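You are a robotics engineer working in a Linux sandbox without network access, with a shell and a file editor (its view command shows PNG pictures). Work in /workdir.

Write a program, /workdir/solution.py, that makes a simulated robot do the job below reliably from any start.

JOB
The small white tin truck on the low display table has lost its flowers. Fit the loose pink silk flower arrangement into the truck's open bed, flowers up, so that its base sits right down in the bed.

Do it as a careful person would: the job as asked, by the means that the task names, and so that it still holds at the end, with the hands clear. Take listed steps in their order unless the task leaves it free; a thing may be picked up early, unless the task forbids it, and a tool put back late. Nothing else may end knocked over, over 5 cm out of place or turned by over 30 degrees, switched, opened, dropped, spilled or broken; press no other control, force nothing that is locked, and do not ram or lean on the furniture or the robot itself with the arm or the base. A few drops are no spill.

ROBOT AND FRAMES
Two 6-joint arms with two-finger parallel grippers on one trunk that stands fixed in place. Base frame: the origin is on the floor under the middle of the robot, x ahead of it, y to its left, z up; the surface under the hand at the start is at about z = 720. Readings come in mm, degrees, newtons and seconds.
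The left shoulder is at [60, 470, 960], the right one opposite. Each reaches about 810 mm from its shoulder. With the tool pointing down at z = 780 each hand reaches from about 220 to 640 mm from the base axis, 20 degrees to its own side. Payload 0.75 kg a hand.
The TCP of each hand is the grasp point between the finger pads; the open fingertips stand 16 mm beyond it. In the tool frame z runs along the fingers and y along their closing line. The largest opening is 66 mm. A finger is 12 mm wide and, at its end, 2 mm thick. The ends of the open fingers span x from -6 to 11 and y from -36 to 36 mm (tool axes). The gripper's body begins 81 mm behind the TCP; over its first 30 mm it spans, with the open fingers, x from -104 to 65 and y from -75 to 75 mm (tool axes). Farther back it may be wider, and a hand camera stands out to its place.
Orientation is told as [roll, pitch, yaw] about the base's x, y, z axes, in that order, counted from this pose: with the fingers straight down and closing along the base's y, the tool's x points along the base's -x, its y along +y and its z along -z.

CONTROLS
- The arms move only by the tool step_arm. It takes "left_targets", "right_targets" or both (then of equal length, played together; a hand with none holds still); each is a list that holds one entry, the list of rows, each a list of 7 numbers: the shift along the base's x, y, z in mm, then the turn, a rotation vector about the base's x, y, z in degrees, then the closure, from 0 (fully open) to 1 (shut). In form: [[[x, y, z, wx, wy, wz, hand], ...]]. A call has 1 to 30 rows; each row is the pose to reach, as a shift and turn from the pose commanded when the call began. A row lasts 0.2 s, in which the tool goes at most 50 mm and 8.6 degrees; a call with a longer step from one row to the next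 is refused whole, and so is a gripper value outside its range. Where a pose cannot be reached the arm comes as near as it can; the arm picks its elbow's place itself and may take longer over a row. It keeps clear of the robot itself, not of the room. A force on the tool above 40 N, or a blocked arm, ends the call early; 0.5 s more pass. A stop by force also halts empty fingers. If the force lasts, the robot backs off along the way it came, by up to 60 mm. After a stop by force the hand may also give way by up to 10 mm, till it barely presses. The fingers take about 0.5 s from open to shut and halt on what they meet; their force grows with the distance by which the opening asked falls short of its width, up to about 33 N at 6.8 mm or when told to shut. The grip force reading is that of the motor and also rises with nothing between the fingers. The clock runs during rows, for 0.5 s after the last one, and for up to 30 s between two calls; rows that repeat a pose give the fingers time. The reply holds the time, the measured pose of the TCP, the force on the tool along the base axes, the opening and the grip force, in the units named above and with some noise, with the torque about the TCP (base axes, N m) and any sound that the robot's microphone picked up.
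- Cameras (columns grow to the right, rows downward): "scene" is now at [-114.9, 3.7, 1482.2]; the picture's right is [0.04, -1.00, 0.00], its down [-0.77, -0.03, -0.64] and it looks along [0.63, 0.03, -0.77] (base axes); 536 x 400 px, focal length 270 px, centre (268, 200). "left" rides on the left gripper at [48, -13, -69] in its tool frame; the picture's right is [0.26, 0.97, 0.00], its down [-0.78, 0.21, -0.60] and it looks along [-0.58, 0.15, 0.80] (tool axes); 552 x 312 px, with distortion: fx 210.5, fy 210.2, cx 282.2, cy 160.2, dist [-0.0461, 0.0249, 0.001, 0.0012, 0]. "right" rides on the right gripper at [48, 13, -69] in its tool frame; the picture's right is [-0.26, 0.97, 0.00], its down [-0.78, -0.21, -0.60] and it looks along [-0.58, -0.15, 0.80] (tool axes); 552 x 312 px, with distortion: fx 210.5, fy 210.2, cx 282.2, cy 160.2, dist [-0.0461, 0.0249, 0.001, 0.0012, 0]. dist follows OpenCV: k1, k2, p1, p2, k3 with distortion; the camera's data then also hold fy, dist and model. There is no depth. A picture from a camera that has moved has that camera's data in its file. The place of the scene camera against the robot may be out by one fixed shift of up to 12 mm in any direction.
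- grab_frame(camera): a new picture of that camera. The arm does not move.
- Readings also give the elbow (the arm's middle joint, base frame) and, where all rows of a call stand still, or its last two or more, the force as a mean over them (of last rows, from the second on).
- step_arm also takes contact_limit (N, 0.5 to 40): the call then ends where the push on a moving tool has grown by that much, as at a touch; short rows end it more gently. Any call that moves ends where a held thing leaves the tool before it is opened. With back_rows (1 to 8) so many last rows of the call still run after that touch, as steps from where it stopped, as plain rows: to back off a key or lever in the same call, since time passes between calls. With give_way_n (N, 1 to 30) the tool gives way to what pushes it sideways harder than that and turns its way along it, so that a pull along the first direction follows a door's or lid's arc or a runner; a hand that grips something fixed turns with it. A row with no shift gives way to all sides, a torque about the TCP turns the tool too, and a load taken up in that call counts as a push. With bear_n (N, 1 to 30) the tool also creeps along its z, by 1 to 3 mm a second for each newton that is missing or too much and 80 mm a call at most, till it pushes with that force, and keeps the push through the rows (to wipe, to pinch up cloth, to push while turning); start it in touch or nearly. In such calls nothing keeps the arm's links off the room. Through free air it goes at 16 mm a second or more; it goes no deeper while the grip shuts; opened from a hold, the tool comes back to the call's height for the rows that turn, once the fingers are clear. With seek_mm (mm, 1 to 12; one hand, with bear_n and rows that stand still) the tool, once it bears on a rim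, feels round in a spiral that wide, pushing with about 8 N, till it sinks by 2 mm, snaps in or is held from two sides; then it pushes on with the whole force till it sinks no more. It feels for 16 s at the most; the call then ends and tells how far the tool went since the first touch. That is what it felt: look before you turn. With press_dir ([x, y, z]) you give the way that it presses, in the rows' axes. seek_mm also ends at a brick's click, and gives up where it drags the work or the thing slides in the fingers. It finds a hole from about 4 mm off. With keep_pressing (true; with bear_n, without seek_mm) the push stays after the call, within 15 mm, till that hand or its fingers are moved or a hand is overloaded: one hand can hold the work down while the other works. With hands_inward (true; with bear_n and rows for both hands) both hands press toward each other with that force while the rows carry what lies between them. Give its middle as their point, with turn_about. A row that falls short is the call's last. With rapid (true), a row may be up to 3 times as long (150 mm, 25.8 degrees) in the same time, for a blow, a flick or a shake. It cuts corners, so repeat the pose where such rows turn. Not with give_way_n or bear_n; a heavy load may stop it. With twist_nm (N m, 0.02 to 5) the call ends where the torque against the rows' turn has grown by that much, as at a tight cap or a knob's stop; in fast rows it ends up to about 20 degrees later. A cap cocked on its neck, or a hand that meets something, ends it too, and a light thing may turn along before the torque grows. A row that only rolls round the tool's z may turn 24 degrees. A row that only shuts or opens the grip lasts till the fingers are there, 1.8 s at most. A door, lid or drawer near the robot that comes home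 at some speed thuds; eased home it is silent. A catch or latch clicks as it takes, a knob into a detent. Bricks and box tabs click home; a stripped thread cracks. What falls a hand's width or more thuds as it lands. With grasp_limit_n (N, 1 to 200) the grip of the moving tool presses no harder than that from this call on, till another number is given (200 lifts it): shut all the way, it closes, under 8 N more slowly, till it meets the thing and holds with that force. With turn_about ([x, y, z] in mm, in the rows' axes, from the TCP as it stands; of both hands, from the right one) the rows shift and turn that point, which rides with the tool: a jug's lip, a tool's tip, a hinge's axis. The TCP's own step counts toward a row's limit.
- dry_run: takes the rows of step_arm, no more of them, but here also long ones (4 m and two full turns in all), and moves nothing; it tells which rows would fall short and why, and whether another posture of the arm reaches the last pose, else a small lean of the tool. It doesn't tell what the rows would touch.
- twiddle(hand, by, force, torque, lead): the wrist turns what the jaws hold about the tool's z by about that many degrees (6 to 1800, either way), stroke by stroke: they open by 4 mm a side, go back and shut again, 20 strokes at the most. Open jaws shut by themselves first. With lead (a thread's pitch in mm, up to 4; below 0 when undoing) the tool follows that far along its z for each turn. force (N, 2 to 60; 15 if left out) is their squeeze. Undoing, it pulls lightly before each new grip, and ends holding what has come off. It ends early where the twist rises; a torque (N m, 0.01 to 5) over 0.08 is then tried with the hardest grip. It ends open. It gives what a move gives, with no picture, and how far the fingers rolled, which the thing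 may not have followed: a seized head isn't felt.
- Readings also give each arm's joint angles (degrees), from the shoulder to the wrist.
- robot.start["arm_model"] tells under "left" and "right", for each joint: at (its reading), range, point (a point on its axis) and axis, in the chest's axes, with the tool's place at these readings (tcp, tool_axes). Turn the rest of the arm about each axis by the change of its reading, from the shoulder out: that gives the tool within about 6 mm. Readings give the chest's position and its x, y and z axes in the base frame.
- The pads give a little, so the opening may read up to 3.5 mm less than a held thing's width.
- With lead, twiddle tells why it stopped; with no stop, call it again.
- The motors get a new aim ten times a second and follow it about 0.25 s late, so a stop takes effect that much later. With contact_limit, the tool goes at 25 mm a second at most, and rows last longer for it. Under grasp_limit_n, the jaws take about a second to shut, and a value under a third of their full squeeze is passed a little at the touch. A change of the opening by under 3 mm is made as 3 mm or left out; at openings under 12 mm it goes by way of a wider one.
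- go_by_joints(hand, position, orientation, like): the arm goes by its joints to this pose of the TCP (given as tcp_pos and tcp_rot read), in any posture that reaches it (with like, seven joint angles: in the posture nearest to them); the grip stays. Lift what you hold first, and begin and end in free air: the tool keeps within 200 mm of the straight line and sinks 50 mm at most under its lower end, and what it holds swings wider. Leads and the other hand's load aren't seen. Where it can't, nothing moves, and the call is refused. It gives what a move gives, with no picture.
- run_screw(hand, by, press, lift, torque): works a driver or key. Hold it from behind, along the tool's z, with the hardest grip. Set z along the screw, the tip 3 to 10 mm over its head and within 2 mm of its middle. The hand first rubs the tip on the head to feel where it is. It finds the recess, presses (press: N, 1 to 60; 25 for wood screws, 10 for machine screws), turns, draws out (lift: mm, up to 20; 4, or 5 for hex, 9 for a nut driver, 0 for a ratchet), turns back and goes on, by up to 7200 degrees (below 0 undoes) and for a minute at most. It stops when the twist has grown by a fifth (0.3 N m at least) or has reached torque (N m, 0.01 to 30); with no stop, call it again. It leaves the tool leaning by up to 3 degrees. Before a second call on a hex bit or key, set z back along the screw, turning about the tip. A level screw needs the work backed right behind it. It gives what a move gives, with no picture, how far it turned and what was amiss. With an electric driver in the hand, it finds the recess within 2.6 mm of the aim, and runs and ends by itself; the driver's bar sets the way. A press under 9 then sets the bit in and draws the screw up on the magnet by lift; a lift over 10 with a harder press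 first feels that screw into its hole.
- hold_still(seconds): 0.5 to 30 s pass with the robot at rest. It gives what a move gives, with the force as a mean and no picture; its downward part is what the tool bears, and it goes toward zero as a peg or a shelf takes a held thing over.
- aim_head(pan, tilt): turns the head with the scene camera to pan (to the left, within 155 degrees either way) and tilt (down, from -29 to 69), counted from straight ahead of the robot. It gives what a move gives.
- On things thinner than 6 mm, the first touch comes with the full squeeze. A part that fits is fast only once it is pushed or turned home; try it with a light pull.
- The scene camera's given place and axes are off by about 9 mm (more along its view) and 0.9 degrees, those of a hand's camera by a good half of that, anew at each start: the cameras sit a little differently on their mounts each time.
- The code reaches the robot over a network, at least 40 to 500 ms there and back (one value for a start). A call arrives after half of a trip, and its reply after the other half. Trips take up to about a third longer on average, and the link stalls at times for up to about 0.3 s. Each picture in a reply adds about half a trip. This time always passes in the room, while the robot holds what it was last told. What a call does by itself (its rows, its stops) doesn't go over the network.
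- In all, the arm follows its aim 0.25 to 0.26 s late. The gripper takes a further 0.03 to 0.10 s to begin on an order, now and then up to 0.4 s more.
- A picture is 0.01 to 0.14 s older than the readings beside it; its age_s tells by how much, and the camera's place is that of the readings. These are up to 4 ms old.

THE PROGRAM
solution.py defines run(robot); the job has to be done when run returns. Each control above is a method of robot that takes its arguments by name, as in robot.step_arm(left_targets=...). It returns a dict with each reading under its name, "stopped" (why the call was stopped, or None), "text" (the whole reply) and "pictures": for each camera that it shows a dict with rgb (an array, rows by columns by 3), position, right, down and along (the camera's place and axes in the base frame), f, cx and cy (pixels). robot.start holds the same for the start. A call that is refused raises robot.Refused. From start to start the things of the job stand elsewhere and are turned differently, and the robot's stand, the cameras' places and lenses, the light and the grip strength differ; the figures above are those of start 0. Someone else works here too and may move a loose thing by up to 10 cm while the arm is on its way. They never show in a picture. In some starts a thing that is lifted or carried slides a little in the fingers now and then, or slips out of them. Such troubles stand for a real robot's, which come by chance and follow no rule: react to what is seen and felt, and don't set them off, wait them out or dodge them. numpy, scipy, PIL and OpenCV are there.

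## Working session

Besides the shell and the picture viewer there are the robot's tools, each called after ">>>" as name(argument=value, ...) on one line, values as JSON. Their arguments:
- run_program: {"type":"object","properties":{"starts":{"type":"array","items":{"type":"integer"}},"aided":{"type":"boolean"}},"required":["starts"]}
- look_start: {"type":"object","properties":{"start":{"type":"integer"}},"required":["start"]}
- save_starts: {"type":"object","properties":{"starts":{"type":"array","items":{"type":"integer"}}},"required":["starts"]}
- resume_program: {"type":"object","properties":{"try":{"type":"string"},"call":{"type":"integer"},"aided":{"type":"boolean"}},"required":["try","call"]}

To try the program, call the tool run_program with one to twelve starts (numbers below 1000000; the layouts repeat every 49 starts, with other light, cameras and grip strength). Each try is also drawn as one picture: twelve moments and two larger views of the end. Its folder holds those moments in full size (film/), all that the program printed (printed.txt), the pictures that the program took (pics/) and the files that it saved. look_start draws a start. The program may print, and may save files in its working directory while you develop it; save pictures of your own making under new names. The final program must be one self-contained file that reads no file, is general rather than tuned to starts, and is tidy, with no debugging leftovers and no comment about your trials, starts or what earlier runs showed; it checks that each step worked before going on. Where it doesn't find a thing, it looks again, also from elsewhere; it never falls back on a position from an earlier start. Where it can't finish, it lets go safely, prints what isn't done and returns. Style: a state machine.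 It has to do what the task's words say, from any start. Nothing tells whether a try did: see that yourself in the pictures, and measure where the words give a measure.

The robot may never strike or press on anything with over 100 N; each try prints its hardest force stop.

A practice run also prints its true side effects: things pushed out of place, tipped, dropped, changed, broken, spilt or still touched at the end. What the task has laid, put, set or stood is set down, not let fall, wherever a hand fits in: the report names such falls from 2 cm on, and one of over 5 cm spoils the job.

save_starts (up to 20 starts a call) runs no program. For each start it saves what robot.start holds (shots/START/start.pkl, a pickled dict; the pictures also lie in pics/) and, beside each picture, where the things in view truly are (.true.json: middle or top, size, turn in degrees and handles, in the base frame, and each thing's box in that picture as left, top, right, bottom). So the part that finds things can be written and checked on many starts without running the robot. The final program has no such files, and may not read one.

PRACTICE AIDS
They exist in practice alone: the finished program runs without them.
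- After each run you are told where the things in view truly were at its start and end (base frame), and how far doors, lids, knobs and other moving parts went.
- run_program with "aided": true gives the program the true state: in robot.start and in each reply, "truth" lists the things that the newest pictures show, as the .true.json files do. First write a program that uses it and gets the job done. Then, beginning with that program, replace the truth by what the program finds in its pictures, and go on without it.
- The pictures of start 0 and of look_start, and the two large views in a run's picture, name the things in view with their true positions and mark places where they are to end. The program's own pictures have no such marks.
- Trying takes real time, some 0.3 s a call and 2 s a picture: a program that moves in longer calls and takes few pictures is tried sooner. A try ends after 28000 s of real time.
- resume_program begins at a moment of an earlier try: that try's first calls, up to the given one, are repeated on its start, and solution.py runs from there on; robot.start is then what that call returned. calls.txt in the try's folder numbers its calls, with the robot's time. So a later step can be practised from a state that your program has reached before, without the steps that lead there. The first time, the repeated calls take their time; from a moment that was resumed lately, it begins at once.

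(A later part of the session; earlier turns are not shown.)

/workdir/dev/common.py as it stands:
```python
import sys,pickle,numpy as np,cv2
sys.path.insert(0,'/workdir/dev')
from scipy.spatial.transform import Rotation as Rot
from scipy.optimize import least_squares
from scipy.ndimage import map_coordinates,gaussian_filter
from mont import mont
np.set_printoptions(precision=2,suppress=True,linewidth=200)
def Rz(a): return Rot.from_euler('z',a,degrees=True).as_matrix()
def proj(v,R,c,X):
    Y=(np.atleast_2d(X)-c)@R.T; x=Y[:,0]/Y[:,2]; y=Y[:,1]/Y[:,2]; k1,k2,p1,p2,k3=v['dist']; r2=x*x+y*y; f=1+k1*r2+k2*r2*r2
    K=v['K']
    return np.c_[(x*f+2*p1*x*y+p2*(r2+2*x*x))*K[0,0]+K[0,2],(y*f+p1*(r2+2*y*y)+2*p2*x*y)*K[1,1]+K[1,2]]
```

>>> run_program(starts=[4], aided=true)

```text
start 4: the program ran to its end; ended at 105 s after 90 calls; force stops 0; side effects: none; picture: runs/011_start4/film.png
truly, at the start (base frame, mm): small silk flower arrangement middle [412.0, -213.0, 793.0], turned -19.0 degrees; third top-shelf truck bed top [467.0, 50.0, 751.0], turned 0.0 degrees; third top-shelf truck rear wheels middle [458.0, 50.0, 747.0], turned to 0.0 degrees (shut 0.0, open 360.0); small tin truck middle [555.0, 50.0, 804.0], turned 0.0 degrees; boxwood sprig middle [747.0, -227.0, 740.0], turned 0.0 degrees
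truly, at the end (base frame, mm): small silk flower arrangement middle [510.0, -164.0, 793.0], turned 32.0 degrees; third top-shelf truck bed top [467.0, 50.0, 751.0], turned 0.0 degrees; third top-shelf truck rear wheels middle [458.0, 50.0, 747.0], turned to 0.0 degrees (shut 0.0, open 360.0); small tin truck middle [555.0, 50.0, 804.0], turned 0.0 degrees; third top-shelf truck front wheels middle [645.0, 50.0, 747.0], turned to 0.0 degrees (shut 0.0, open 360.0); boxwood sprig middle [747.0, -227.0, 740.0], turned 0.0 degrees; navy ceramic pumpkin middle [578.0, 468.0, 814.0], turned -93.0 degrees
truly, parts that move: third top-shelf truck rear wheels turns from 0 (shut) to 360 (open) degrees: 0 at the start, 0 to 0 on the way, 0 at the end; third top-shelf truck front wheels turns from 0 (shut) to 360 (open) degrees: 0 at the start, 0 to 0 on the way, 0 at the end
0.0 21.8 F [-3.3, -3.8, -0.5] q [44.3, 5.8, 0.0, 126.3, -71.3, 24.1, 87.0] [407.0, -227.0, 793.0] -15.0 0
end gap 33.0 0.1 F [1.4, -0.8, -7.2] q [44.1, 3.8, 0.0, 125.5, -68.5, 24.6, 83.8] [407.0, -227.0, 793.0] -15.0 0
fit 7.7 [ 413.8 -237.2  725.5] -9.6 4.3
fit 7.4 [ 392.  -233.4  714. ] -9.1 4.9
fit 7.1 [ 394.7 -229.7  716.9] -9.2 4.9
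    [-1.1 -0.4 -0.4] [-0.4  0.   0. ]
    [0.5 0.3 0.9] [-0.1 -0.1 -0.4]
 gap 25.9 0.0 F [3.6, 2.7, 2.1] q [24.9, 9.6, 0.0, 132.3, 93.3, 21.4, -124.0] [412.0, -219.0, 793.0] -10.0 0
closed gap 0.0 21.8 F [0.6, 0.4, 2.5] q [24.9, 9.6, 0.0, 132.3, 92.3, 21.4, -123.1] [407.0, -211.0, 793.0] -9.0 0
lift gap 0.0 21.8 F [-1.2, 2.1, -9.7] q [24.9, 3.1, 0.0, 130.4, 66.9, 23.2, -95.8] [407.0, -211.0, 793.0] -9.0 0
end gap 33.0 0.0 F [0.2, 0.4, -8.4] q [24.8, 0.7, 0.0, 128.7, 62.7, 24.0, -90.9] [407.0, -211.0, 793.0] -9.0 0
fit 10.5 [ 411.  -218.3  726.9] -3.5 4.7
fit 3.6 [ 398.3 -165.5  710. ] 118.8 3.0
fit 0.0 [ 418.9 -239.4  739.7] -72.0 0.0
    [-2.6 -1.7 -3.4] [-0.1  0.7  0.2]
    [-0.4  0.1  0.2] [-0.3  0.1 -0. ]
 gap 25.9 0.6 F [1.1, 5.2, 5.7] q [30.2, 9.8, 0.0, 134.5, 146.0, 17.7, -161.0] [407.0, -211.0, 793.0] -9.0 0
closed gap 6.1 27.6 F [-0.9, -0.3, 3.0] q [30.2, 9.8, 0.0, 134.5, 145.8, 17.7, -160.4] [413.0, -218.0, 793.0] -10.0 0
lift gap 4.5 27.5 F [1.4, -1.0, -6.8] q [30.1, 3.3, 0.0, 133.0, 113.5, 11.1, -127.8] [416.0, -239.0, 821.0] 10.0 16
STOP stopped in row 8 (right hand): the held thing left the tool; the commanded pose is now the measured one
over gap 0.0 21.7 F [1.6, 0.2, 0.9] q [41.5, 5.8, 0.0, 110.3, 12.0, 13.6, -17.9] [510.0, -164.0, 793.0] 32.0 0
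 gap 65.9 0.0 F [3.5, -2.1, 1.2] q [44.0, -7.8, 0.0, 119.7, 6.4, 32.9, -10.1] [510.0, -164.0, 793.0] 32.0 0
 gap 65.9 0.1 F [2.8, -0.1, 6.7] q [44.0, -7.5, 0.0, 133.7, 27.9, 8.2, -31.7] [510.0, -164.0, 793.0] 32.0 0
 gap 65.9 0.1 F [0.7, 3.1, 5.6] q [44.9, -7.3, 0.0, 133.7, 17.9, 7.7, -19.7] [510.0, -164.0, 793.0] 32.0 0
 gap 65.9 0.0 F [-14.7, 3.2, -0.8] q [20.5, 4.8, 0.0, 120.7, 61.0, 41.4, -97.4] [510.0, -164.0, 793.0] 32.0 0
 gap 65.9 0.1 F [-14.5, 8.6, -4.1] q [29.2, 9.2, 0.0, 98.5, 27.3, 53.8, -58.7] [510.0, -164.0, 793.0] 32.0 0
 gap 65.9 0.1 F [-18.9, 4.2, -1.7] q [17.0, 20.2, 0.0, 91.7, 44.1, 65.6, -95.5] [510.0, -164.0, 793.0] 32.0 0
 gap 65.9 0.1 F [12.4, -9.1, -9.9] q [42.8, -2.3, 0.0, 145.6, 165.3, 18.4, -170.3] [510.0, -164.0, 793.0] 32.0 0
back gap 0.0 21.5 F [12.4, 8.9, -1.4] q [30.2, -6.4, 0.0, 125.1, 42.9, 15.0, -54.7] [510.0, -164.0, 793.0] 32.0 0
```

```bash
cd /workdir; ls; ls dev runs; wc -l dev/*.py; cat dev/geom.py
```

```text
dev
pics
runs
shots
solution.py
start0
tab.py
dev:
arm0.py
ba.pkl
ba.py
ba_obj.pkl
base.py
box.pkl
boxfit.py
cloud.pkl
common.py
depth.pkl
dots.pkl
dots.py
dots2.npy
dots2.py
e1.py
e2.py
e3.py
e4.py
e5.py
fing.py
flow.py
fuse.py
geom.py
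kin.py
match.pkl
mont.py
mvs.py
reach.py
sfm.py
tipres.pkl
tips.pkl
tips.py
tips2.py

runs:
002_start1
005_start4
006_start4
007_start4
008_start4
009_start4
010_start4
011_start4
   41 dev/arm0.py
   72 dev/ba.py
   39 dev/base.py
   52 dev/boxfit.py
   12 dev/common.py
   49 dev/dots.py
   56 dev/dots2.py
   20 dev/e1.py
   24 dev/e2.py
   26 dev/e3.py
   23 dev/e4.py
   36 dev/e5.py
   48 dev/fing.py
  115 dev/flow.py
   30 dev/fuse.py
  102 dev/geom.py
   19 dev/kin.py
   16 dev/mont.py
   33 dev/mvs.py
   35 dev/reach.py
   52 dev/sfm.py
   27 dev/tips.py
   52 dev/tips2.py
  979 total
import itertools

import cv2
import numpy as np
from scipy.ndimage import map_coordinates
from scipy.optimize import least_squares
from scipy.spatial.transform import Rotation


# ---------------------------------------------------------------- poses (4 x 4, mm, degrees)

def pose(position=(0, 0, 0), turn=(0, 0, 0)):
    """A pose from a position and a rotation vector or matrix."""
    out = np.eye(4)
    out[:3, :3] = turn if np.ndim(turn) == 2 else Rotation.from_rotvec(turn, degrees=True).as_matrix()
    out[:3, 3] = position
    return out


def upright(position, yaw):
    return pose(position, (0, 0, yaw))


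def carry(frame, points):
    return np.asarray(points, float) @ frame[:3, :3].T + frame[:3, 3]


def shifted(frame, shift):
    return pose(shift) @ frame


def turn_between(start, goal):
    return Rotation.from_matrix(goal[:3, :3] @ start[:3, :3].T).as_rotvec(degrees=True)


def yaw_of(frame):
    return np.degrees(np.arctan2(frame[1, 0] - frame[0, 1], frame[0, 0] + frame[1, 1]))


def tilt_of(frame):
    return np.degrees(np.arccos(np.clip(frame[2, 2], -1, 1)))


def unit(vectors):
    return vectors / np.maximum(np.linalg.norm(vectors, axis=-1, keepdims=True), 1e-9)


inverse = np.linalg.inv
size = np.linalg.norm


# ---------------------------------------------------------------- pictures

class View:
    """A picture with its lens and the pose of its camera."""

    def __init__(self, picture, frame=None):
        self.rgb = np.asarray(picture["rgb"], np.float32)
        self.log_grey = np.log(self.rgb.mean(2) + 20)
        self.focal = picture["f"]
        self.lens = np.array([[self.focal, 0, picture["cx"]],
                              [0, picture.get("fy", self.focal), picture["cy"]], [0, 0, 1]])
        self.dist = np.array(picture.get("dist", np.zeros(5)), float)
        if frame is None:
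            axes = np.array([picture["right"], picture["down"], picture["along"]]).T
            frame = pose(picture["position"], Rotation.from_matrix(axes).as_matrix())
        self.frame = frame
        self.eye = frame[:3, 3]

    def depth(self, points):
        return (points - self.eye) @ self.frame[:3, 2]

    def project(self, points):
        local = (points - self.eye) @ self.frame[:3, :3]
        x, y = np.moveaxis(np.clip(local[..., :2] / np.maximum(local[..., 2:], 1), -2, 2), -1, 0)
        k1, k2, p1, p2, k3 = self.dist
        r2 = x * x + y * y
        gain = 1 + r2 * (k1 + r2 * (k2 + r2 * k3))
        flat = np.stack([x * gain + 2 * p1 * x * y + p2 * (r2 + 2 * x * x),
                         y * gain + 2 * p2 * x * y + p1 * (r2 + 2 * y * y)], -1)
        return flat * self.lens.diagonal()[:2] + self.lens[:2, 2]

    def rays(self, pixels):
        flat = cv2.undistortPoints(np.reshape(pixels, (-1, 1, 2)).astype(float), self.lens, self.dist)[:, 0]
        return np.c_[flat, np.ones(len(flat))] @ self.frame[:3, :3].T

    def at_height(self, pixels, height):
        """Where the rays through these pixels come down to that height."""
        rays = self.rays(pixels)
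        return self.eye + rays * ((height - self.eye[2]) / np.minimum(rays[:, 2:], -1e-3))

    def shows(self, pixels, margin=2):
        limit = np.array(self.rgb.shape[1::-1]) - 1 - margin
        return ((pixels >= margin) & (pixels <= limit)).all(-1)


def sample(image, pixels):
    return map_coordinates(image, np.moveaxis(pixels[..., ::-1], -1, 0), order=1, mode="nearest")


def blur(image, sigma):
    return cv2.GaussianBlur(image, (0, 0), sigma)
```

```bash
cd /workdir; cat dev/flow.py dev/fing.py
```

```text
# ---------------------------------------------------------------- the flower arrangement
# Its frame: origin under the middle of the block, x along the block toward the end that has no flowers.

BLOCK = np.array([105.0, 71.0, 58.0])
FLOWER_MIDDLE = np.array([-12.0, 0.0, 97.0])
# The dark centre of each blossom: its place, and the way it faces.
BLOSSOMS = np.array([
    [-54.4, -18.6, 103.8, 0.1, -0.4, 0.9], [-12.7, -41.9, 94.7, -0.1, -0.2, 1.0],
    [38.7, 38.1, 100.4, 0.2, 0.0, 1.0], [32.7, -44.4, 88.3, 0.4, -0.1, 0.9],
    [-17.8, 40.2, 102.2, 0.0, 0.3, 1.0], [-49.6, -36.0, 88.8, -0.3, 0.1, 0.9],
    [21.1, 41.9, 93.4, -0.4, 0.4, 0.8], [49.8, 34.1, 92.6, 0.5, -0.1, 0.9],
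    [13.6, -52.1, 86.6, 0.1, -0.5, 0.9], [-49.0, -1.2, 107.0, -0.1, -0.7, 0.7],
    [28.8, 29.7, 100.4, 0.2, 0.4, 0.9], [-64.9, 3.6, 106.8, -0.1, 0.4, 0.9],
    [2.2, -36.6, 93.6, 0.2, -0.7, 0.7], [0.1, -48.5, 92.0, 0.3, -0.7, 0.6],
    [-57.9, 37.0, 88.6, 0.0, 0.7, 0.7], [-56.0, -42.2, 86.5, -0.8, -0.1, 0.6],
    [-71.7, -10.8, 103.7, -0.7, -0.1, 0.7], [42.7, 22.6, 94.7, 0.8, -0.3, 0.5],
    [-69.9, -43.8, 77.4, -0.7, -0.1, 0.7], [-4.7, -55.1, 81.6, 0.2, -0.9, 0.4],
    [-52.5, 48.7, 83.1, -0.1, 0.8, 0.6], [-66.8, 13.5, 91.7, -0.1, 0.9, 0.4],
    [-44.3, -49.4, 71.2, 0.5, -0.9, 0.1], [-68.0, -22.6, 93.1, -0.5, -0.8, 0.4],
    [-58.6, -53.1, 79.1, -0.5, -0.7, 0.5], [-20.0, -45.6, 83.9, -0.4, -0.9, 0.2],
    [29.3, -58.1, 80.2, 0.2, -0.7, 0.7], [-78.4, -0.6, 91.9, -0.9, 0.2, 0.3],
    [-68.6, 39.0, 81.2, -0.8, 0.3, 0.5], [-19.5, 67.8, 85.3, 0.0, 0.9, 0.4],
    [42.7, 47.7, 91.2, 0.4, 0.7, 0.6], [50.4, 37.0, 76.9, 0.9, 0.1, 0.3],
    [38.3, -49.7, 66.2, 0.9, -0.3, 0.3],
])


def find_dots(view, radius):
    """Pixels of small dark red spots that have lighter petals all round at that radius."""
    green = blur(view.rgb[..., 1], max(0.5, 0.22 * radius))
    dip = blur(green, 0.5 * radius) - green
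    tint = blur(view.rgb, 0.3 * radius)
    peaks = (dip == cv2.dilate(dip, np.ones((3, 3)))) & (dip > 0.015 * green) & (tint[..., 0] > 1.15 * tint[..., 1])
    rows, cols = np.nonzero(peaks[1:-1, 1:-1])
    pixels = np.c_[cols, rows] + 1.0
    for axis, step in enumerate(np.eye(2)):
        before, here, after = (sample(dip, pixels.round() + k * step) for k in (-1, 0, 1))
        pixels[:, axis] += np.clip(0.5 * (before - after) / (before - 2 * here + after - 1e-6), -0.49, 0.49)
    angles = np.arange(16) * np.pi / 8
    ring = sample(green, pixels[:, None] + radius * np.c_[np.cos(angles), np.sin(angles)])
    centre = sample(green, pixels)
    rise = ring.min(1) - centre
    return pixels[(rise > 0.03 * (centre + 15)) & (rise > 0.25 * (np.median(ring, 1) - centre))]


def dots_near(view, middle):
    radius = np.clip(2.6 * view.focal / max(view.depth(middle), 1), 2.4, 7)
    return find_dots(view, radius)


def facing_blossoms(view, frame):
    places = carry(frame, BLOSSOMS[:, :3])
    facing = (unit(view.eye - places) * unit(BLOSSOMS[:, 3:] @ frame[:3, :3].T)).sum(1) > 0.35
    return BLOSSOMS[facing & view.shows(view.project(places), 4) & (view.depth(places) > 30), :3]


def match_blossoms(view, dots, frame, gate):
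    places = facing_blossoms(view, frame)
    if not len(places) or not len(dots):
        return places[:0], dots[:0]
    gaps = size(view.project(carry(frame, places))[:, None] - dots, axis=2)
    near = gaps.min(1) < gate
    return places[near], dots[gaps.argmin(1)[near]]


def adjust(frame, pivot, misfit, spread, scale):
    """Robustly move a pose so that misfit(pose), in pixels, gets small; spread is how far it may be off."""
    about = frame @ pose(pivot)
    moved = lambda step: about @ pose(step[:3], step[3:]) @ pose(-pivot)
    step = np.zeros(6)
    for _ in range(4):
        error = misfit(moved(step))
        slope = np.array([misfit(moved(step + 0.01 * way)) - error for way in np.eye(6)]).T / 0.01
        weight = 1 / (scale ** 2 + error ** 2)
        stiffness = 1 / np.square(spread)
        step = step - np.linalg.solve(slope.T * weight @ slope + np.diag(stiffness),
                                      slope.T * weight @ error + stiffness * step)
    return moved(step)


def fit_blossoms(view, dots, frame, gates=(4, 3, 2, 1.5, 1.2)):
    """Refine the arrangement's pose; also gives how well the blossoms agree (about 1 for each)."""
    for gate in gates:
        places, pixels = match_blossoms(view, dots, frame, gate)
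        if len(places) < 4:
            return frame, 0.0
        frame = adjust(frame, FLOWER_MIDDLE, lambda f: (view.project(carry(f, places)) - pixels).ravel(),
                       [12, 12, 12, 4, 4, 4], 0.3 * gate)
    places, pixels = match_blossoms(view, dots, frame, gates[-1])
    error = size(view.project(carry(frame, places)) - pixels, axis=1)
    return frame, np.exp(-(error / 0.9) ** 2).sum()


def locate_flowers(view, near, reach):
    """The pose of the upright arrangement whose flowers lie within reach of near, and its agreement."""
    dots = dots_near(view, near)
    dots = dots[size(view.at_height(dots, near[2]) - near, axis=1) < reach + 90] if len(dots) else dots
    if len(dots) < 6:
        return None, 0.0
    guesses = []
    for yaw, rise in itertools.product(range(0, 360, 4), (-14, 0, 14)):
        frame = upright(near + [0, 0, rise], yaw) @ pose(-FLOWER_MIDDLE)
        places = carry(frame, BLOSSOMS[:, :3])
        places = places[(unit(view.eye - places) * (BLOSSOMS[:, 3:] @ frame[:3, :3].T)).sum(1) > 0.5]
        rays = view.rays(dots)
        hits = view.eye + rays * ((places[:, None, 2:] - view.eye[2]) / np.minimum(rays[:, 2:], -1e-3))
        shifts = (hits - places[:, None])[..., :2].reshape(-1, 2)
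        bins = np.arange(-reach, reach + 1, 1.5)
        votes = blur(np.histogram2d(*shifts.T, bins=(bins, bins))[0], 1.2)
        best = np.unravel_index(votes.argmax(), votes.shape)
        guesses.append((votes.max(), shifted(frame, [*(bins[list(best)] + 0.75), 0])))
    guesses.sort(key=lambda guess: -guess[0])
    return max((fit_blossoms(view, dots, frame) for _, frame in guesses[:12]), key=lambda fit: fit[1])


# ---------------------------------------------------------------- the fingers in the hand's picture

# Outline of an open finger's end in the tool frame; the other finger is its mirror image in y.
FINGER = np.array([[13.6, 41.4, -5.0], [10.7, 32.2, 12.2], [0.9, 31.9, 11.7], [-5.2, 33.6, -5.0]])


def outline(corners, count=10):
    """Points along a chain of corners, and the chain's direction at each."""
    along = np.linspace(0.15, 0.85, count)[:, None]
    points = [a + along * (b - a) for a, b in zip(corners[:-1], corners[1:])]
    return np.concatenate(points), np.repeat(unit(np.diff(corners, axis=0)), count, axis=0)


def across(view, points, tangents):
    """The pixels of points on lines, and the unit step across each line in the picture."""
    pixels = view.project(points)
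    way = unit(view.project(points + tangents) - pixels)
    return pixels, np.stack([way[..., 1], -way[..., 0]], -1)


def snap_to_steps(image, pixels, normals, reach):
    """The strongest rise of brightness along each normal: its pixel and its height."""
    steps = np.arange(-reach - 1.5, reach + 1.51, 0.25)
    profile = sample(image, pixels[:, None] + steps[:, None] * normals[:, None])
    rise, steps = profile[:, 6:] - profile[:, :-6], steps[3:-3]
    top = rise.max(1, keepdims=True)
    weight = np.maximum(rise - 0.6 * top, 0) * (np.abs(steps - steps[rise.argmax(1), None]) < 1.6) + 1e-9
    return pixels + normals * ((weight * steps).sum(1) / weight.sum(1))[:, None], top[:, 0]


def calibrate_mount(picture, mount):
    """The camera's pose in the tool frame, from the open fingers' outline, and the share of it that is seen."""
    view = View(picture, mount)
    sides = outline(FINGER[::-1]), outline(FINGER * [1, -1, 1])
    points, tangents = (np.concatenate(part) for part in zip(*sides))
    shifts = np.array(list(itertools.product(np.arange(-18, 18.1, 1.2), repeat=3)))
    pixels, normals = across(view, points + shifts[:, None], tangents)
    contrast = sample(view.log_grey, pixels + 2 * normals) - sample(view.log_grey, pixels - 2 * normals)
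    tool = pose(shifts[np.clip(contrast, -0.3, 0.6).sum(1).argmax()])
    for reach in (3, 2):
        pixels, normals = across(view, carry(tool, points), tangents)
        found, rise = snap_to_steps(view.rgb.mean(2), pixels, normals, reach)
        clear = rise > 10
        misfit = lambda f: ((view.project(carry(f, points)) - found) * normals).sum(1)[clear]
        tool = adjust(tool, np.zeros(3), misfit, [5, 5, 5, 0.1, 0.1, 0.1], 0.5)
    return inverse(tool) @ mount, np.sum(np.abs(misfit(tool)) < 1) / len(points)
```

```bash
cd /workdir; cat dev/arm0.py dev/e5.py dev/mont.py dev/reach.py; head -60 runs/011_start4/printed.txt
```

```text
import pickle
DOWN = np.diag([-1.0, 1.0, -1.0])
np.set_printoptions(precision=1,suppress=True,linewidth=200)
def tool_pose(p,az,lean,roll=0):
    return pose(p,(0,0,az))@pose(turn=(0,-lean,0))@pose(turn=DOWN)@pose(turn=(0,0,roll))
class Bot:
    def __init__(s,robot):
        s.r=robot; s.last=robot.start; s.grip={'left':0.,'right':0.}; s.log=[]; s.mount={}; s.truth=robot.start.get('truth')
        for h in s.grip:
            if h in robot.start['pictures']:
                p=robot.start['pictures'][h]; s.mount[h],q=calibrate_mount(p,inverse(s.T(h))@View(p).frame)
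    def T(s,h): return pose(s.last[h+'_tcp_pos'],Rotation.from_euler('xyz',s.last[h+'_tcp_rot'],degrees=True).as_matrix()@DOWN)
    def rel(s,h,d,w=(0,0,0),step=35,turn=7,hold=1,**kw):
        d=np.array(d,float);w=np.array(w,float)
        n=int(max(1,np.ceil(size(d)/step),np.ceil(size(w)/turn)))
        parts=int(np.ceil(n/27)); n=int(np.ceil(n/parts)); d=d/parts; w=w/parts
        for _ in range(parts):
            rows=[[*map(float,d*k/n),*map(float,w*k/n),s.grip[h]] for k in list(range(1,n+1))+[n]*hold]
            s.last=s.r.step_arm(**{h+'_targets':[rows]},**kw)
            if s.last['stopped']: print('STOP',s.last['stopped']); break
        s.truth=s.last.get('truth')
    def err(s,h,G): T=s.T(h); return G[:3,3]-T[:3,3],turn_between(T,G)
    def goto(s,h,G,**kw): s.rel(h,*s.err(h,G),**kw)
    def settle(s,h,G,n=4,tol=1.,say=False,**kw):
        for k in range(n):
            s.goto(h,G,**kw); d,w=s.err(h,G)
            if say: print('   ',d,w)
            if size(d)<tol and size(w)<1: break
    def snap(s,cam,tag=''):
        r=s.r.grab_frame(camera=cam); p=r['pictures'][cam]; s.truth=r.get('truth')
        v=View(p,s.T(cam)@s.mount[cam] if cam!='scene' else None)
        s.log.append(dict(tag=tag,cam=cam,pic=p,frame=v.frame,truth=r.get('truth'),read={k:v for k,v in s.last.items() if k not in('pictures','text','arm_model','truth')}))
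        return v
    def save(s): pickle.dump(s.log,open('log.pkl','wb'))
    def tr(s,name):
        for t in s.truth or []:
            if name in t['name']: return t
    def say(s,h,tag=''):
        l=s.last; f=s.tr('flower arr') or {}
        print(tag,'gap',l[h+'_finger_gap'],l[h+'_grip_force'],'F',l[h+'_ft_force'],'q',l[h+'_joint angles'],f.get('centre'),f.get('yaw'),f.get('tilt'))
def track(b,h,F,full=False):
    v=b.snap(h); s=0
    if not full: F2,s=fit_blossoms(v,dots_near(v,carry(F,FLOWER_MIDDLE)),F,(8,6,4,3,2,1.5))
    if s<5: F2,s=locate_flowers(v,carry(F,FLOWER_MIDDLE),110)
    if F2 is None: print('nofit'); return F
    print('fit',round(s,1),F2[:3,3],round(yaw_of(F2),1),round(tilt_of(F2),1)); return F2 if s>5 else F
def aim(b,h,target,az,elev,dist,row=75):
    m=b.mount[h]; ray=m[:3,:3]@unit(np.array([0,(row-160)/210,1.]))
    best=least_squares(lambda x:tool_pose([0,0,0],*x)[:3,:3]@ray-tool_pose([0,0,0],az,90-elev)[:3,2],[az,90-elev-15]).x
    T=tool_pose([0,0,0],*best); T[:3,3]=np.array(target)-dist*T[:3,:3]@ray-T[:3,:3]@m[:3,3]; return T
def run(robot):
    b=Bot(robot); h='right'; o='left'
    f=b.tr('flower arr'); F=upright([*f['centre'][:2],720],f['yaw'])
    B=upright([467,50,720],0)
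    b.goto(o,aim(b,o,carry(B,[0,0,83]),-45,40,330))
    for az,lean in ((30,45),(70,45),(50,50)):
        b.goto(h,aim(b,h,carry(F,FLOWER_MIDDLE),yaw_of(F)+az,62,200,80)); F=track(b,h,F,True)
        G=lambda back,up: F@tool_pose([18,-10,133+up],az,lean)@pose([-10.7,0,-12.2])@pose([0,0,-back]) if 0 else F@pose([18,-10,133+up],(0,0,az))@pose([5,0,0])@tool_pose([0,0,0],0,lean)@pose([-10.7,0,-12.2-back])
        for back,up in ((105,25),(85,18)):
            b.settle(h,shifted(G(0,up),(F@pose(turn=(0,0,az)))[:3,0]*-back),n=2); F=track(b,h,F)
        b.grip[h]=.6
        b.settle(h,G(0,15),n=2); b.snap(h)
        for up in (8,0):
            b.settle(h,G(0,up),n=2,step=8,say=up==0)
        b.say(h); b.snap(h)
        b.grip[h]=1; b.rel(h,(0,0,0),hold=4); b.say(h,'closed'); b.snap(h)
        T=b.T(h); hold=inverse(T)@F; b.rel(h,(0,0,50),step=10); b.snap(h); b.say(h,'lift')
        if az==50: break
        b.settle(h,T,n=1,step=10); b.grip[h]=0.5; b.rel(h,(0,0,0),hold=4); b.rel(h,(0,0,60)); b.grip[h]=0; b.say(h,'end')
    b.rel(h,(0,0,70),step=15)
    b.goto(h,B@pose([-20,0,120])@inverse(hold),step=15,turn=4); b.snap(h); b.say(h,'over')
    for az,el,d in ((-45,40,330),(-45,30,300),(-20,30,300),(-70,30,300),(-70,45,300),(-90,35,300),(-45,20,300)):
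        b.goto(o,aim(b,o,carry(B,[0,0,83]),az,el,d)); b.snap(o,f'{az} {el} {d}'); b.say(o); 
    b.snap('scene')
    b.goto(h,shifted(T,[0,0,120]),step=15,turn=4); b.snap(h); b.say(h,'back');b.settle(h,T,n=1,step=10); b.grip[h]=0.5; b.rel(h,(0,0,0),hold=4); b.rel(h,(0,0,60))
    b.save()
import sys,pickle,numpy as np,cv2
def mont(ims,cols,out,tags=None):
    h=max(i.shape[0] for i in ims);w=max(i.shape[1] for i in ims)
    rows=(len(ims)+cols-1)//cols
    W=np.zeros((rows*h,cols*w,3),np.uint8)
    for k,i in enumerate(ims):
        i=np.ascontiguousarray(i)
        if i.ndim==2: i=np.dstack([i]*3)
        if tags: cv2.putText(i,str(tags[k]),(4,16),0,0.55,(0,255,255),2)
        W[k//cols*h:k//cols*h+i.shape[0],k%cols*w:k%cols*w+i.shape[1]]=i
    cv2.imwrite(out,W[:,:,::-1])
if __name__=='__main__':
    L=pickle.load(open(sys.argv[1]+'/log.pkl','rb'))
    idx=[i for i,l in enumerate(L) if l['cam']!='scene']
    if len(sys.argv)>2: idx=eval(sys.argv[2])
    mont([L[i]['pic']['rgb'][::-1,::-1].copy() for i in idx],int(sys.argv[3]) if len(sys.argv)>3 else 4,'/tmp/a.png',[f"{i} {L[i]['tag']}" for i in idx])
from common import *
from geom import *
import json
DOWN = np.diag([-1.0, 1.0, -1.0])
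def tool_pose(p,az,lean,roll=0):
    return pose(p,(0,0,az))@pose(turn=(0,-lean,0))@pose(turn=DOWN)@pose(turn=(0,0,roll))
def ik(h,T):
    m=np.diag([1,-1. if h=='left' else 1,1]); R=m@T[:3,:3]@m; w=m@T[:3,3]-199.7*R[:,2]-[60,-470,960]
    L1,L2=305.9,300; d=size(w)
    if d>L1+L2-.1: return None,d
    q1=np.degrees(np.arctan2(w[1],w[0])); g=np.degrees(np.arccos((L1*L1+L2*L2-d*d)/2/L1/L2)); e=np.degrees(np.arcsin(w[2]/d)+np.arccos((L1*L1+d*d-L2*L2)/2/L1/d))
    q2=78.77-e; q4=191.23-g
    M=Rot.from_euler('ZY',[q1,q2+q4-90],degrees=True).as_matrix().T@R@Rot.from_euler('y',-90,degrees=True).as_matrix()
    return np.r_[q1,q2,q4,Rot.from_matrix(M).as_euler('XYX',degrees=True)],d
def layout(s):
    T={}
    for c in ['left','right','scene']:
        for t in json.load(open(f'shots/{s}/pics/000_{c}.true.json'))['things']: T[t['name']]=t
    f=T['small silk flower arrangement'];b=T['third top-shelf truck bed']
    return upright([*f['centre'][:2],720],f['yaw'])@pose([-3.5,0,0]),upright([*b['top'][:2],720],b['yaw'])
if __name__=='__main__':
  for s in range(49):
    F,B=layout(s); best=[]
    for h in ['right','left']:
      for lean in range(0,61,5):
        for az in range(-180,180,10):
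            G=tool_pose([18,-10,141],az,lean); ok=True; mg=1e9;Q=[]
            for T in (B@pose([0,0,105])@G,F@G,F@pose([0,0,105])@G):
                q,d=ik(h,T)
                if d>588 or q[2]>165 or not 15<q[4]<118 or abs(q[5])>163 or abs(q[3])>163 or q[1]>65: ok=False;break
                Q.append(q)
            if ok: best.append((lean,h,az,Q))
    if best:
        l=min(b[0] for b in best); print(s,round(yaw_of(F)),B[:2,3],'lean',l,[(b[1][0],b[2]) for b in best if b[0]==l],'pick q',[b for b in best if b[0]==l][0][3][1].round(0))
    else: print(s,round(yaw_of(F)),B[:2,3],'none')
fit 11.5 [ 417.1 -218.3  728.4] -13.9 4.8
fit 4.2 [ 401.  -202.4  741.1] -147.0 2.8
fit 0.0 [ 425.1 -215.5  724.1] -29.8 2.8
    [-0.6  0.2 -1. ] [ 0.1  0.1 -0. ]
    [0.  0.4 0.6] [ 0.1 -0.1  0.1]
 gap 25.9 0.0 F [2.5, 0.8, 5.5] q [44.1, 11.3, 0.0, 128.4, -95.4, 23.0, 113.0] [412.0, -213.0, 793.0] -19.0 0
closed gap 4.8 27.5 F [0.0, -2.0, 4.1] q [44.2, 11.4, 0.0, 128.4, -94.7, 23.1, 112.7] [413.0, -221.0, 793.0] -23.0 0
STOP stopped in row 6 (right hand): the held thing left the tool; the commanded pose is now the measured one
lift gap 0.0 21.8 F [-3.3, -3.8, -0.5] q [44.3, 5.8, 0.0, 126.3, -71.3, 24.1, 87.0] [407.0, -227.0, 793.0] -15.0 0
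end gap 33.0 0.1 F [1.4, -0.8, -7.2] q [44.1, 3.8, 0.0, 125.5, -68.5, 24.6, 83.8] [407.0, -227.0, 793.0] -15.0 0
fit 7.7 [ 413.8 -237.2  725.5] -9.6 4.3
fit 7.4 [ 392.  -233.4  714. ] -9.1 4.9
fit 7.1 [ 394.7 -229.7  716.9] -9.2 4.9
    [-1.1 -0.4 -0.4] [-0.4  0.   0. ]
    [0.5 0.3 0.9] [-0.1 -0.1 -0.4]
 gap 25.9 0.0 F [3.6, 2.7, 2.1] q [24.9, 9.6, 0.0, 132.3, 93.3, 21.4, -124.0] [412.0, -219.0, 793.0] -10.0 0
closed gap 0.0 21.8 F [0.6, 0.4, 2.5] q [24.9, 9.6, 0.0, 132.3, 92.3, 21.4, -123.1] [407.0, -211.0, 793.0] -9.0 0
lift gap 0.0 21.8 F [-1.2, 2.1, -9.7] q [24.9, 3.1, 0.0, 130.4, 66.9, 23.2, -95.8] [407.0, -211.0, 793.0] -9.0 0
end gap 33.0 0.0 F [0.2, 0.4, -8.4] q [24.8, 0.7, 0.0, 128.7, 62.7, 24.0, -90.9] [407.0, -211.0, 793.0] -9.0 0
fit 10.5 [ 411.  -218.3  726.9] -3.5 4.7
fit 3.6 [ 398.3 -165.5  710. ] 118.8 3.0
fit 0.0 [ 418.9 -239.4  739.7] -72.0 0.0
    [-2.6 -1.7 -3.4] [-0.1  0.7  0.2]
    [-0.4  0.1  0.2] [-0.3  0.1 -0. ]
 gap 25.9 0.6 F [1.1, 5.2, 5.7] q [30.2, 9.8, 0.0, 134.5, 146.0, 17.7, -161.0] [407.0, -211.0, 793.0] -9.0 0
closed gap 6.1 27.6 F [-0.9, -0.3, 3.0] q [30.2, 9.8, 0.0, 134.5, 145.8, 17.7, -160.4] [413.0, -218.0, 793.0] -10.0 0
lift gap 4.5 27.5 F [1.4, -1.0, -6.8] q [30.1, 3.3, 0.0, 133.0, 113.5, 11.1, -127.8] [416.0, -239.0, 821.0] 10.0 16
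STOP stopped in row 8 (right hand): the held thing left the tool; the commanded pose is now the measured one
over gap 0.0 21.7 F [1.6, 0.2, 0.9] q [41.5, 5.8, 0.0, 110.3, 12.0, 13.6, -17.9] [510.0, -164.0, 793.0] 32.0 0
 gap 65.9 0.0 F [3.5, -2.1, 1.2] q [44.0, -7.8, 0.0, 119.7, 6.4, 32.9, -10.1] [510.0, -164.0, 793.0] 32.0 0
 gap 65.9 0.1 F [2.8, -0.1, 6.7] q [44.0, -7.5, 0.0, 133.7, 27.9, 8.2, -31.7] [510.0, -164.0, 793.0] 32.0 0
 gap 65.9 0.1 F [0.7, 3.1, 5.6] q [44.9, -7.3, 0.0, 133.7, 17.9, 7.7, -19.7] [510.0, -164.0, 793.0] 32.0 0
 gap 65.9 0.0 F [-14.7, 3.2, -0.8] q [20.5, 4.8, 0.0, 120.7, 61.0, 41.4, -97.4] [510.0, -164.0, 793.0] 32.0 0
 gap 65.9 0.1 F [-14.5, 8.6, -4.1] q [29.2, 9.2, 0.0, 98.5, 27.3, 53.8, -58.7] [510.0, -164.0, 793.0] 32.0 0
 gap 65.9 0.1 F [-18.9, 4.2, -1.7] q [17.0, 20.2, 0.0, 91.7, 44.1, 65.6, -95.5] [510.0, -164.0, 793.0] 32.0 0
 gap 65.9 0.1 F [12.4, -9.1, -9.9] q [42.8, -2.3, 0.0, 145.6, 165.3, 18.4, -170.3] [510.0, -164.0, 793.0] 32.0 0
back gap 0.0 21.5 F [12.4, 8.9, -1.4] q [30.2, -6.4, 0.0, 125.1, 42.9, 15.0, -54.7] [510.0, -164.0, 793.0] 32.0 0
```

```bash
cd /workdir; python3 dev/mont.py runs/011_start4 "list(range(0,18))" 3 && echo ok
```

```text
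ok
```

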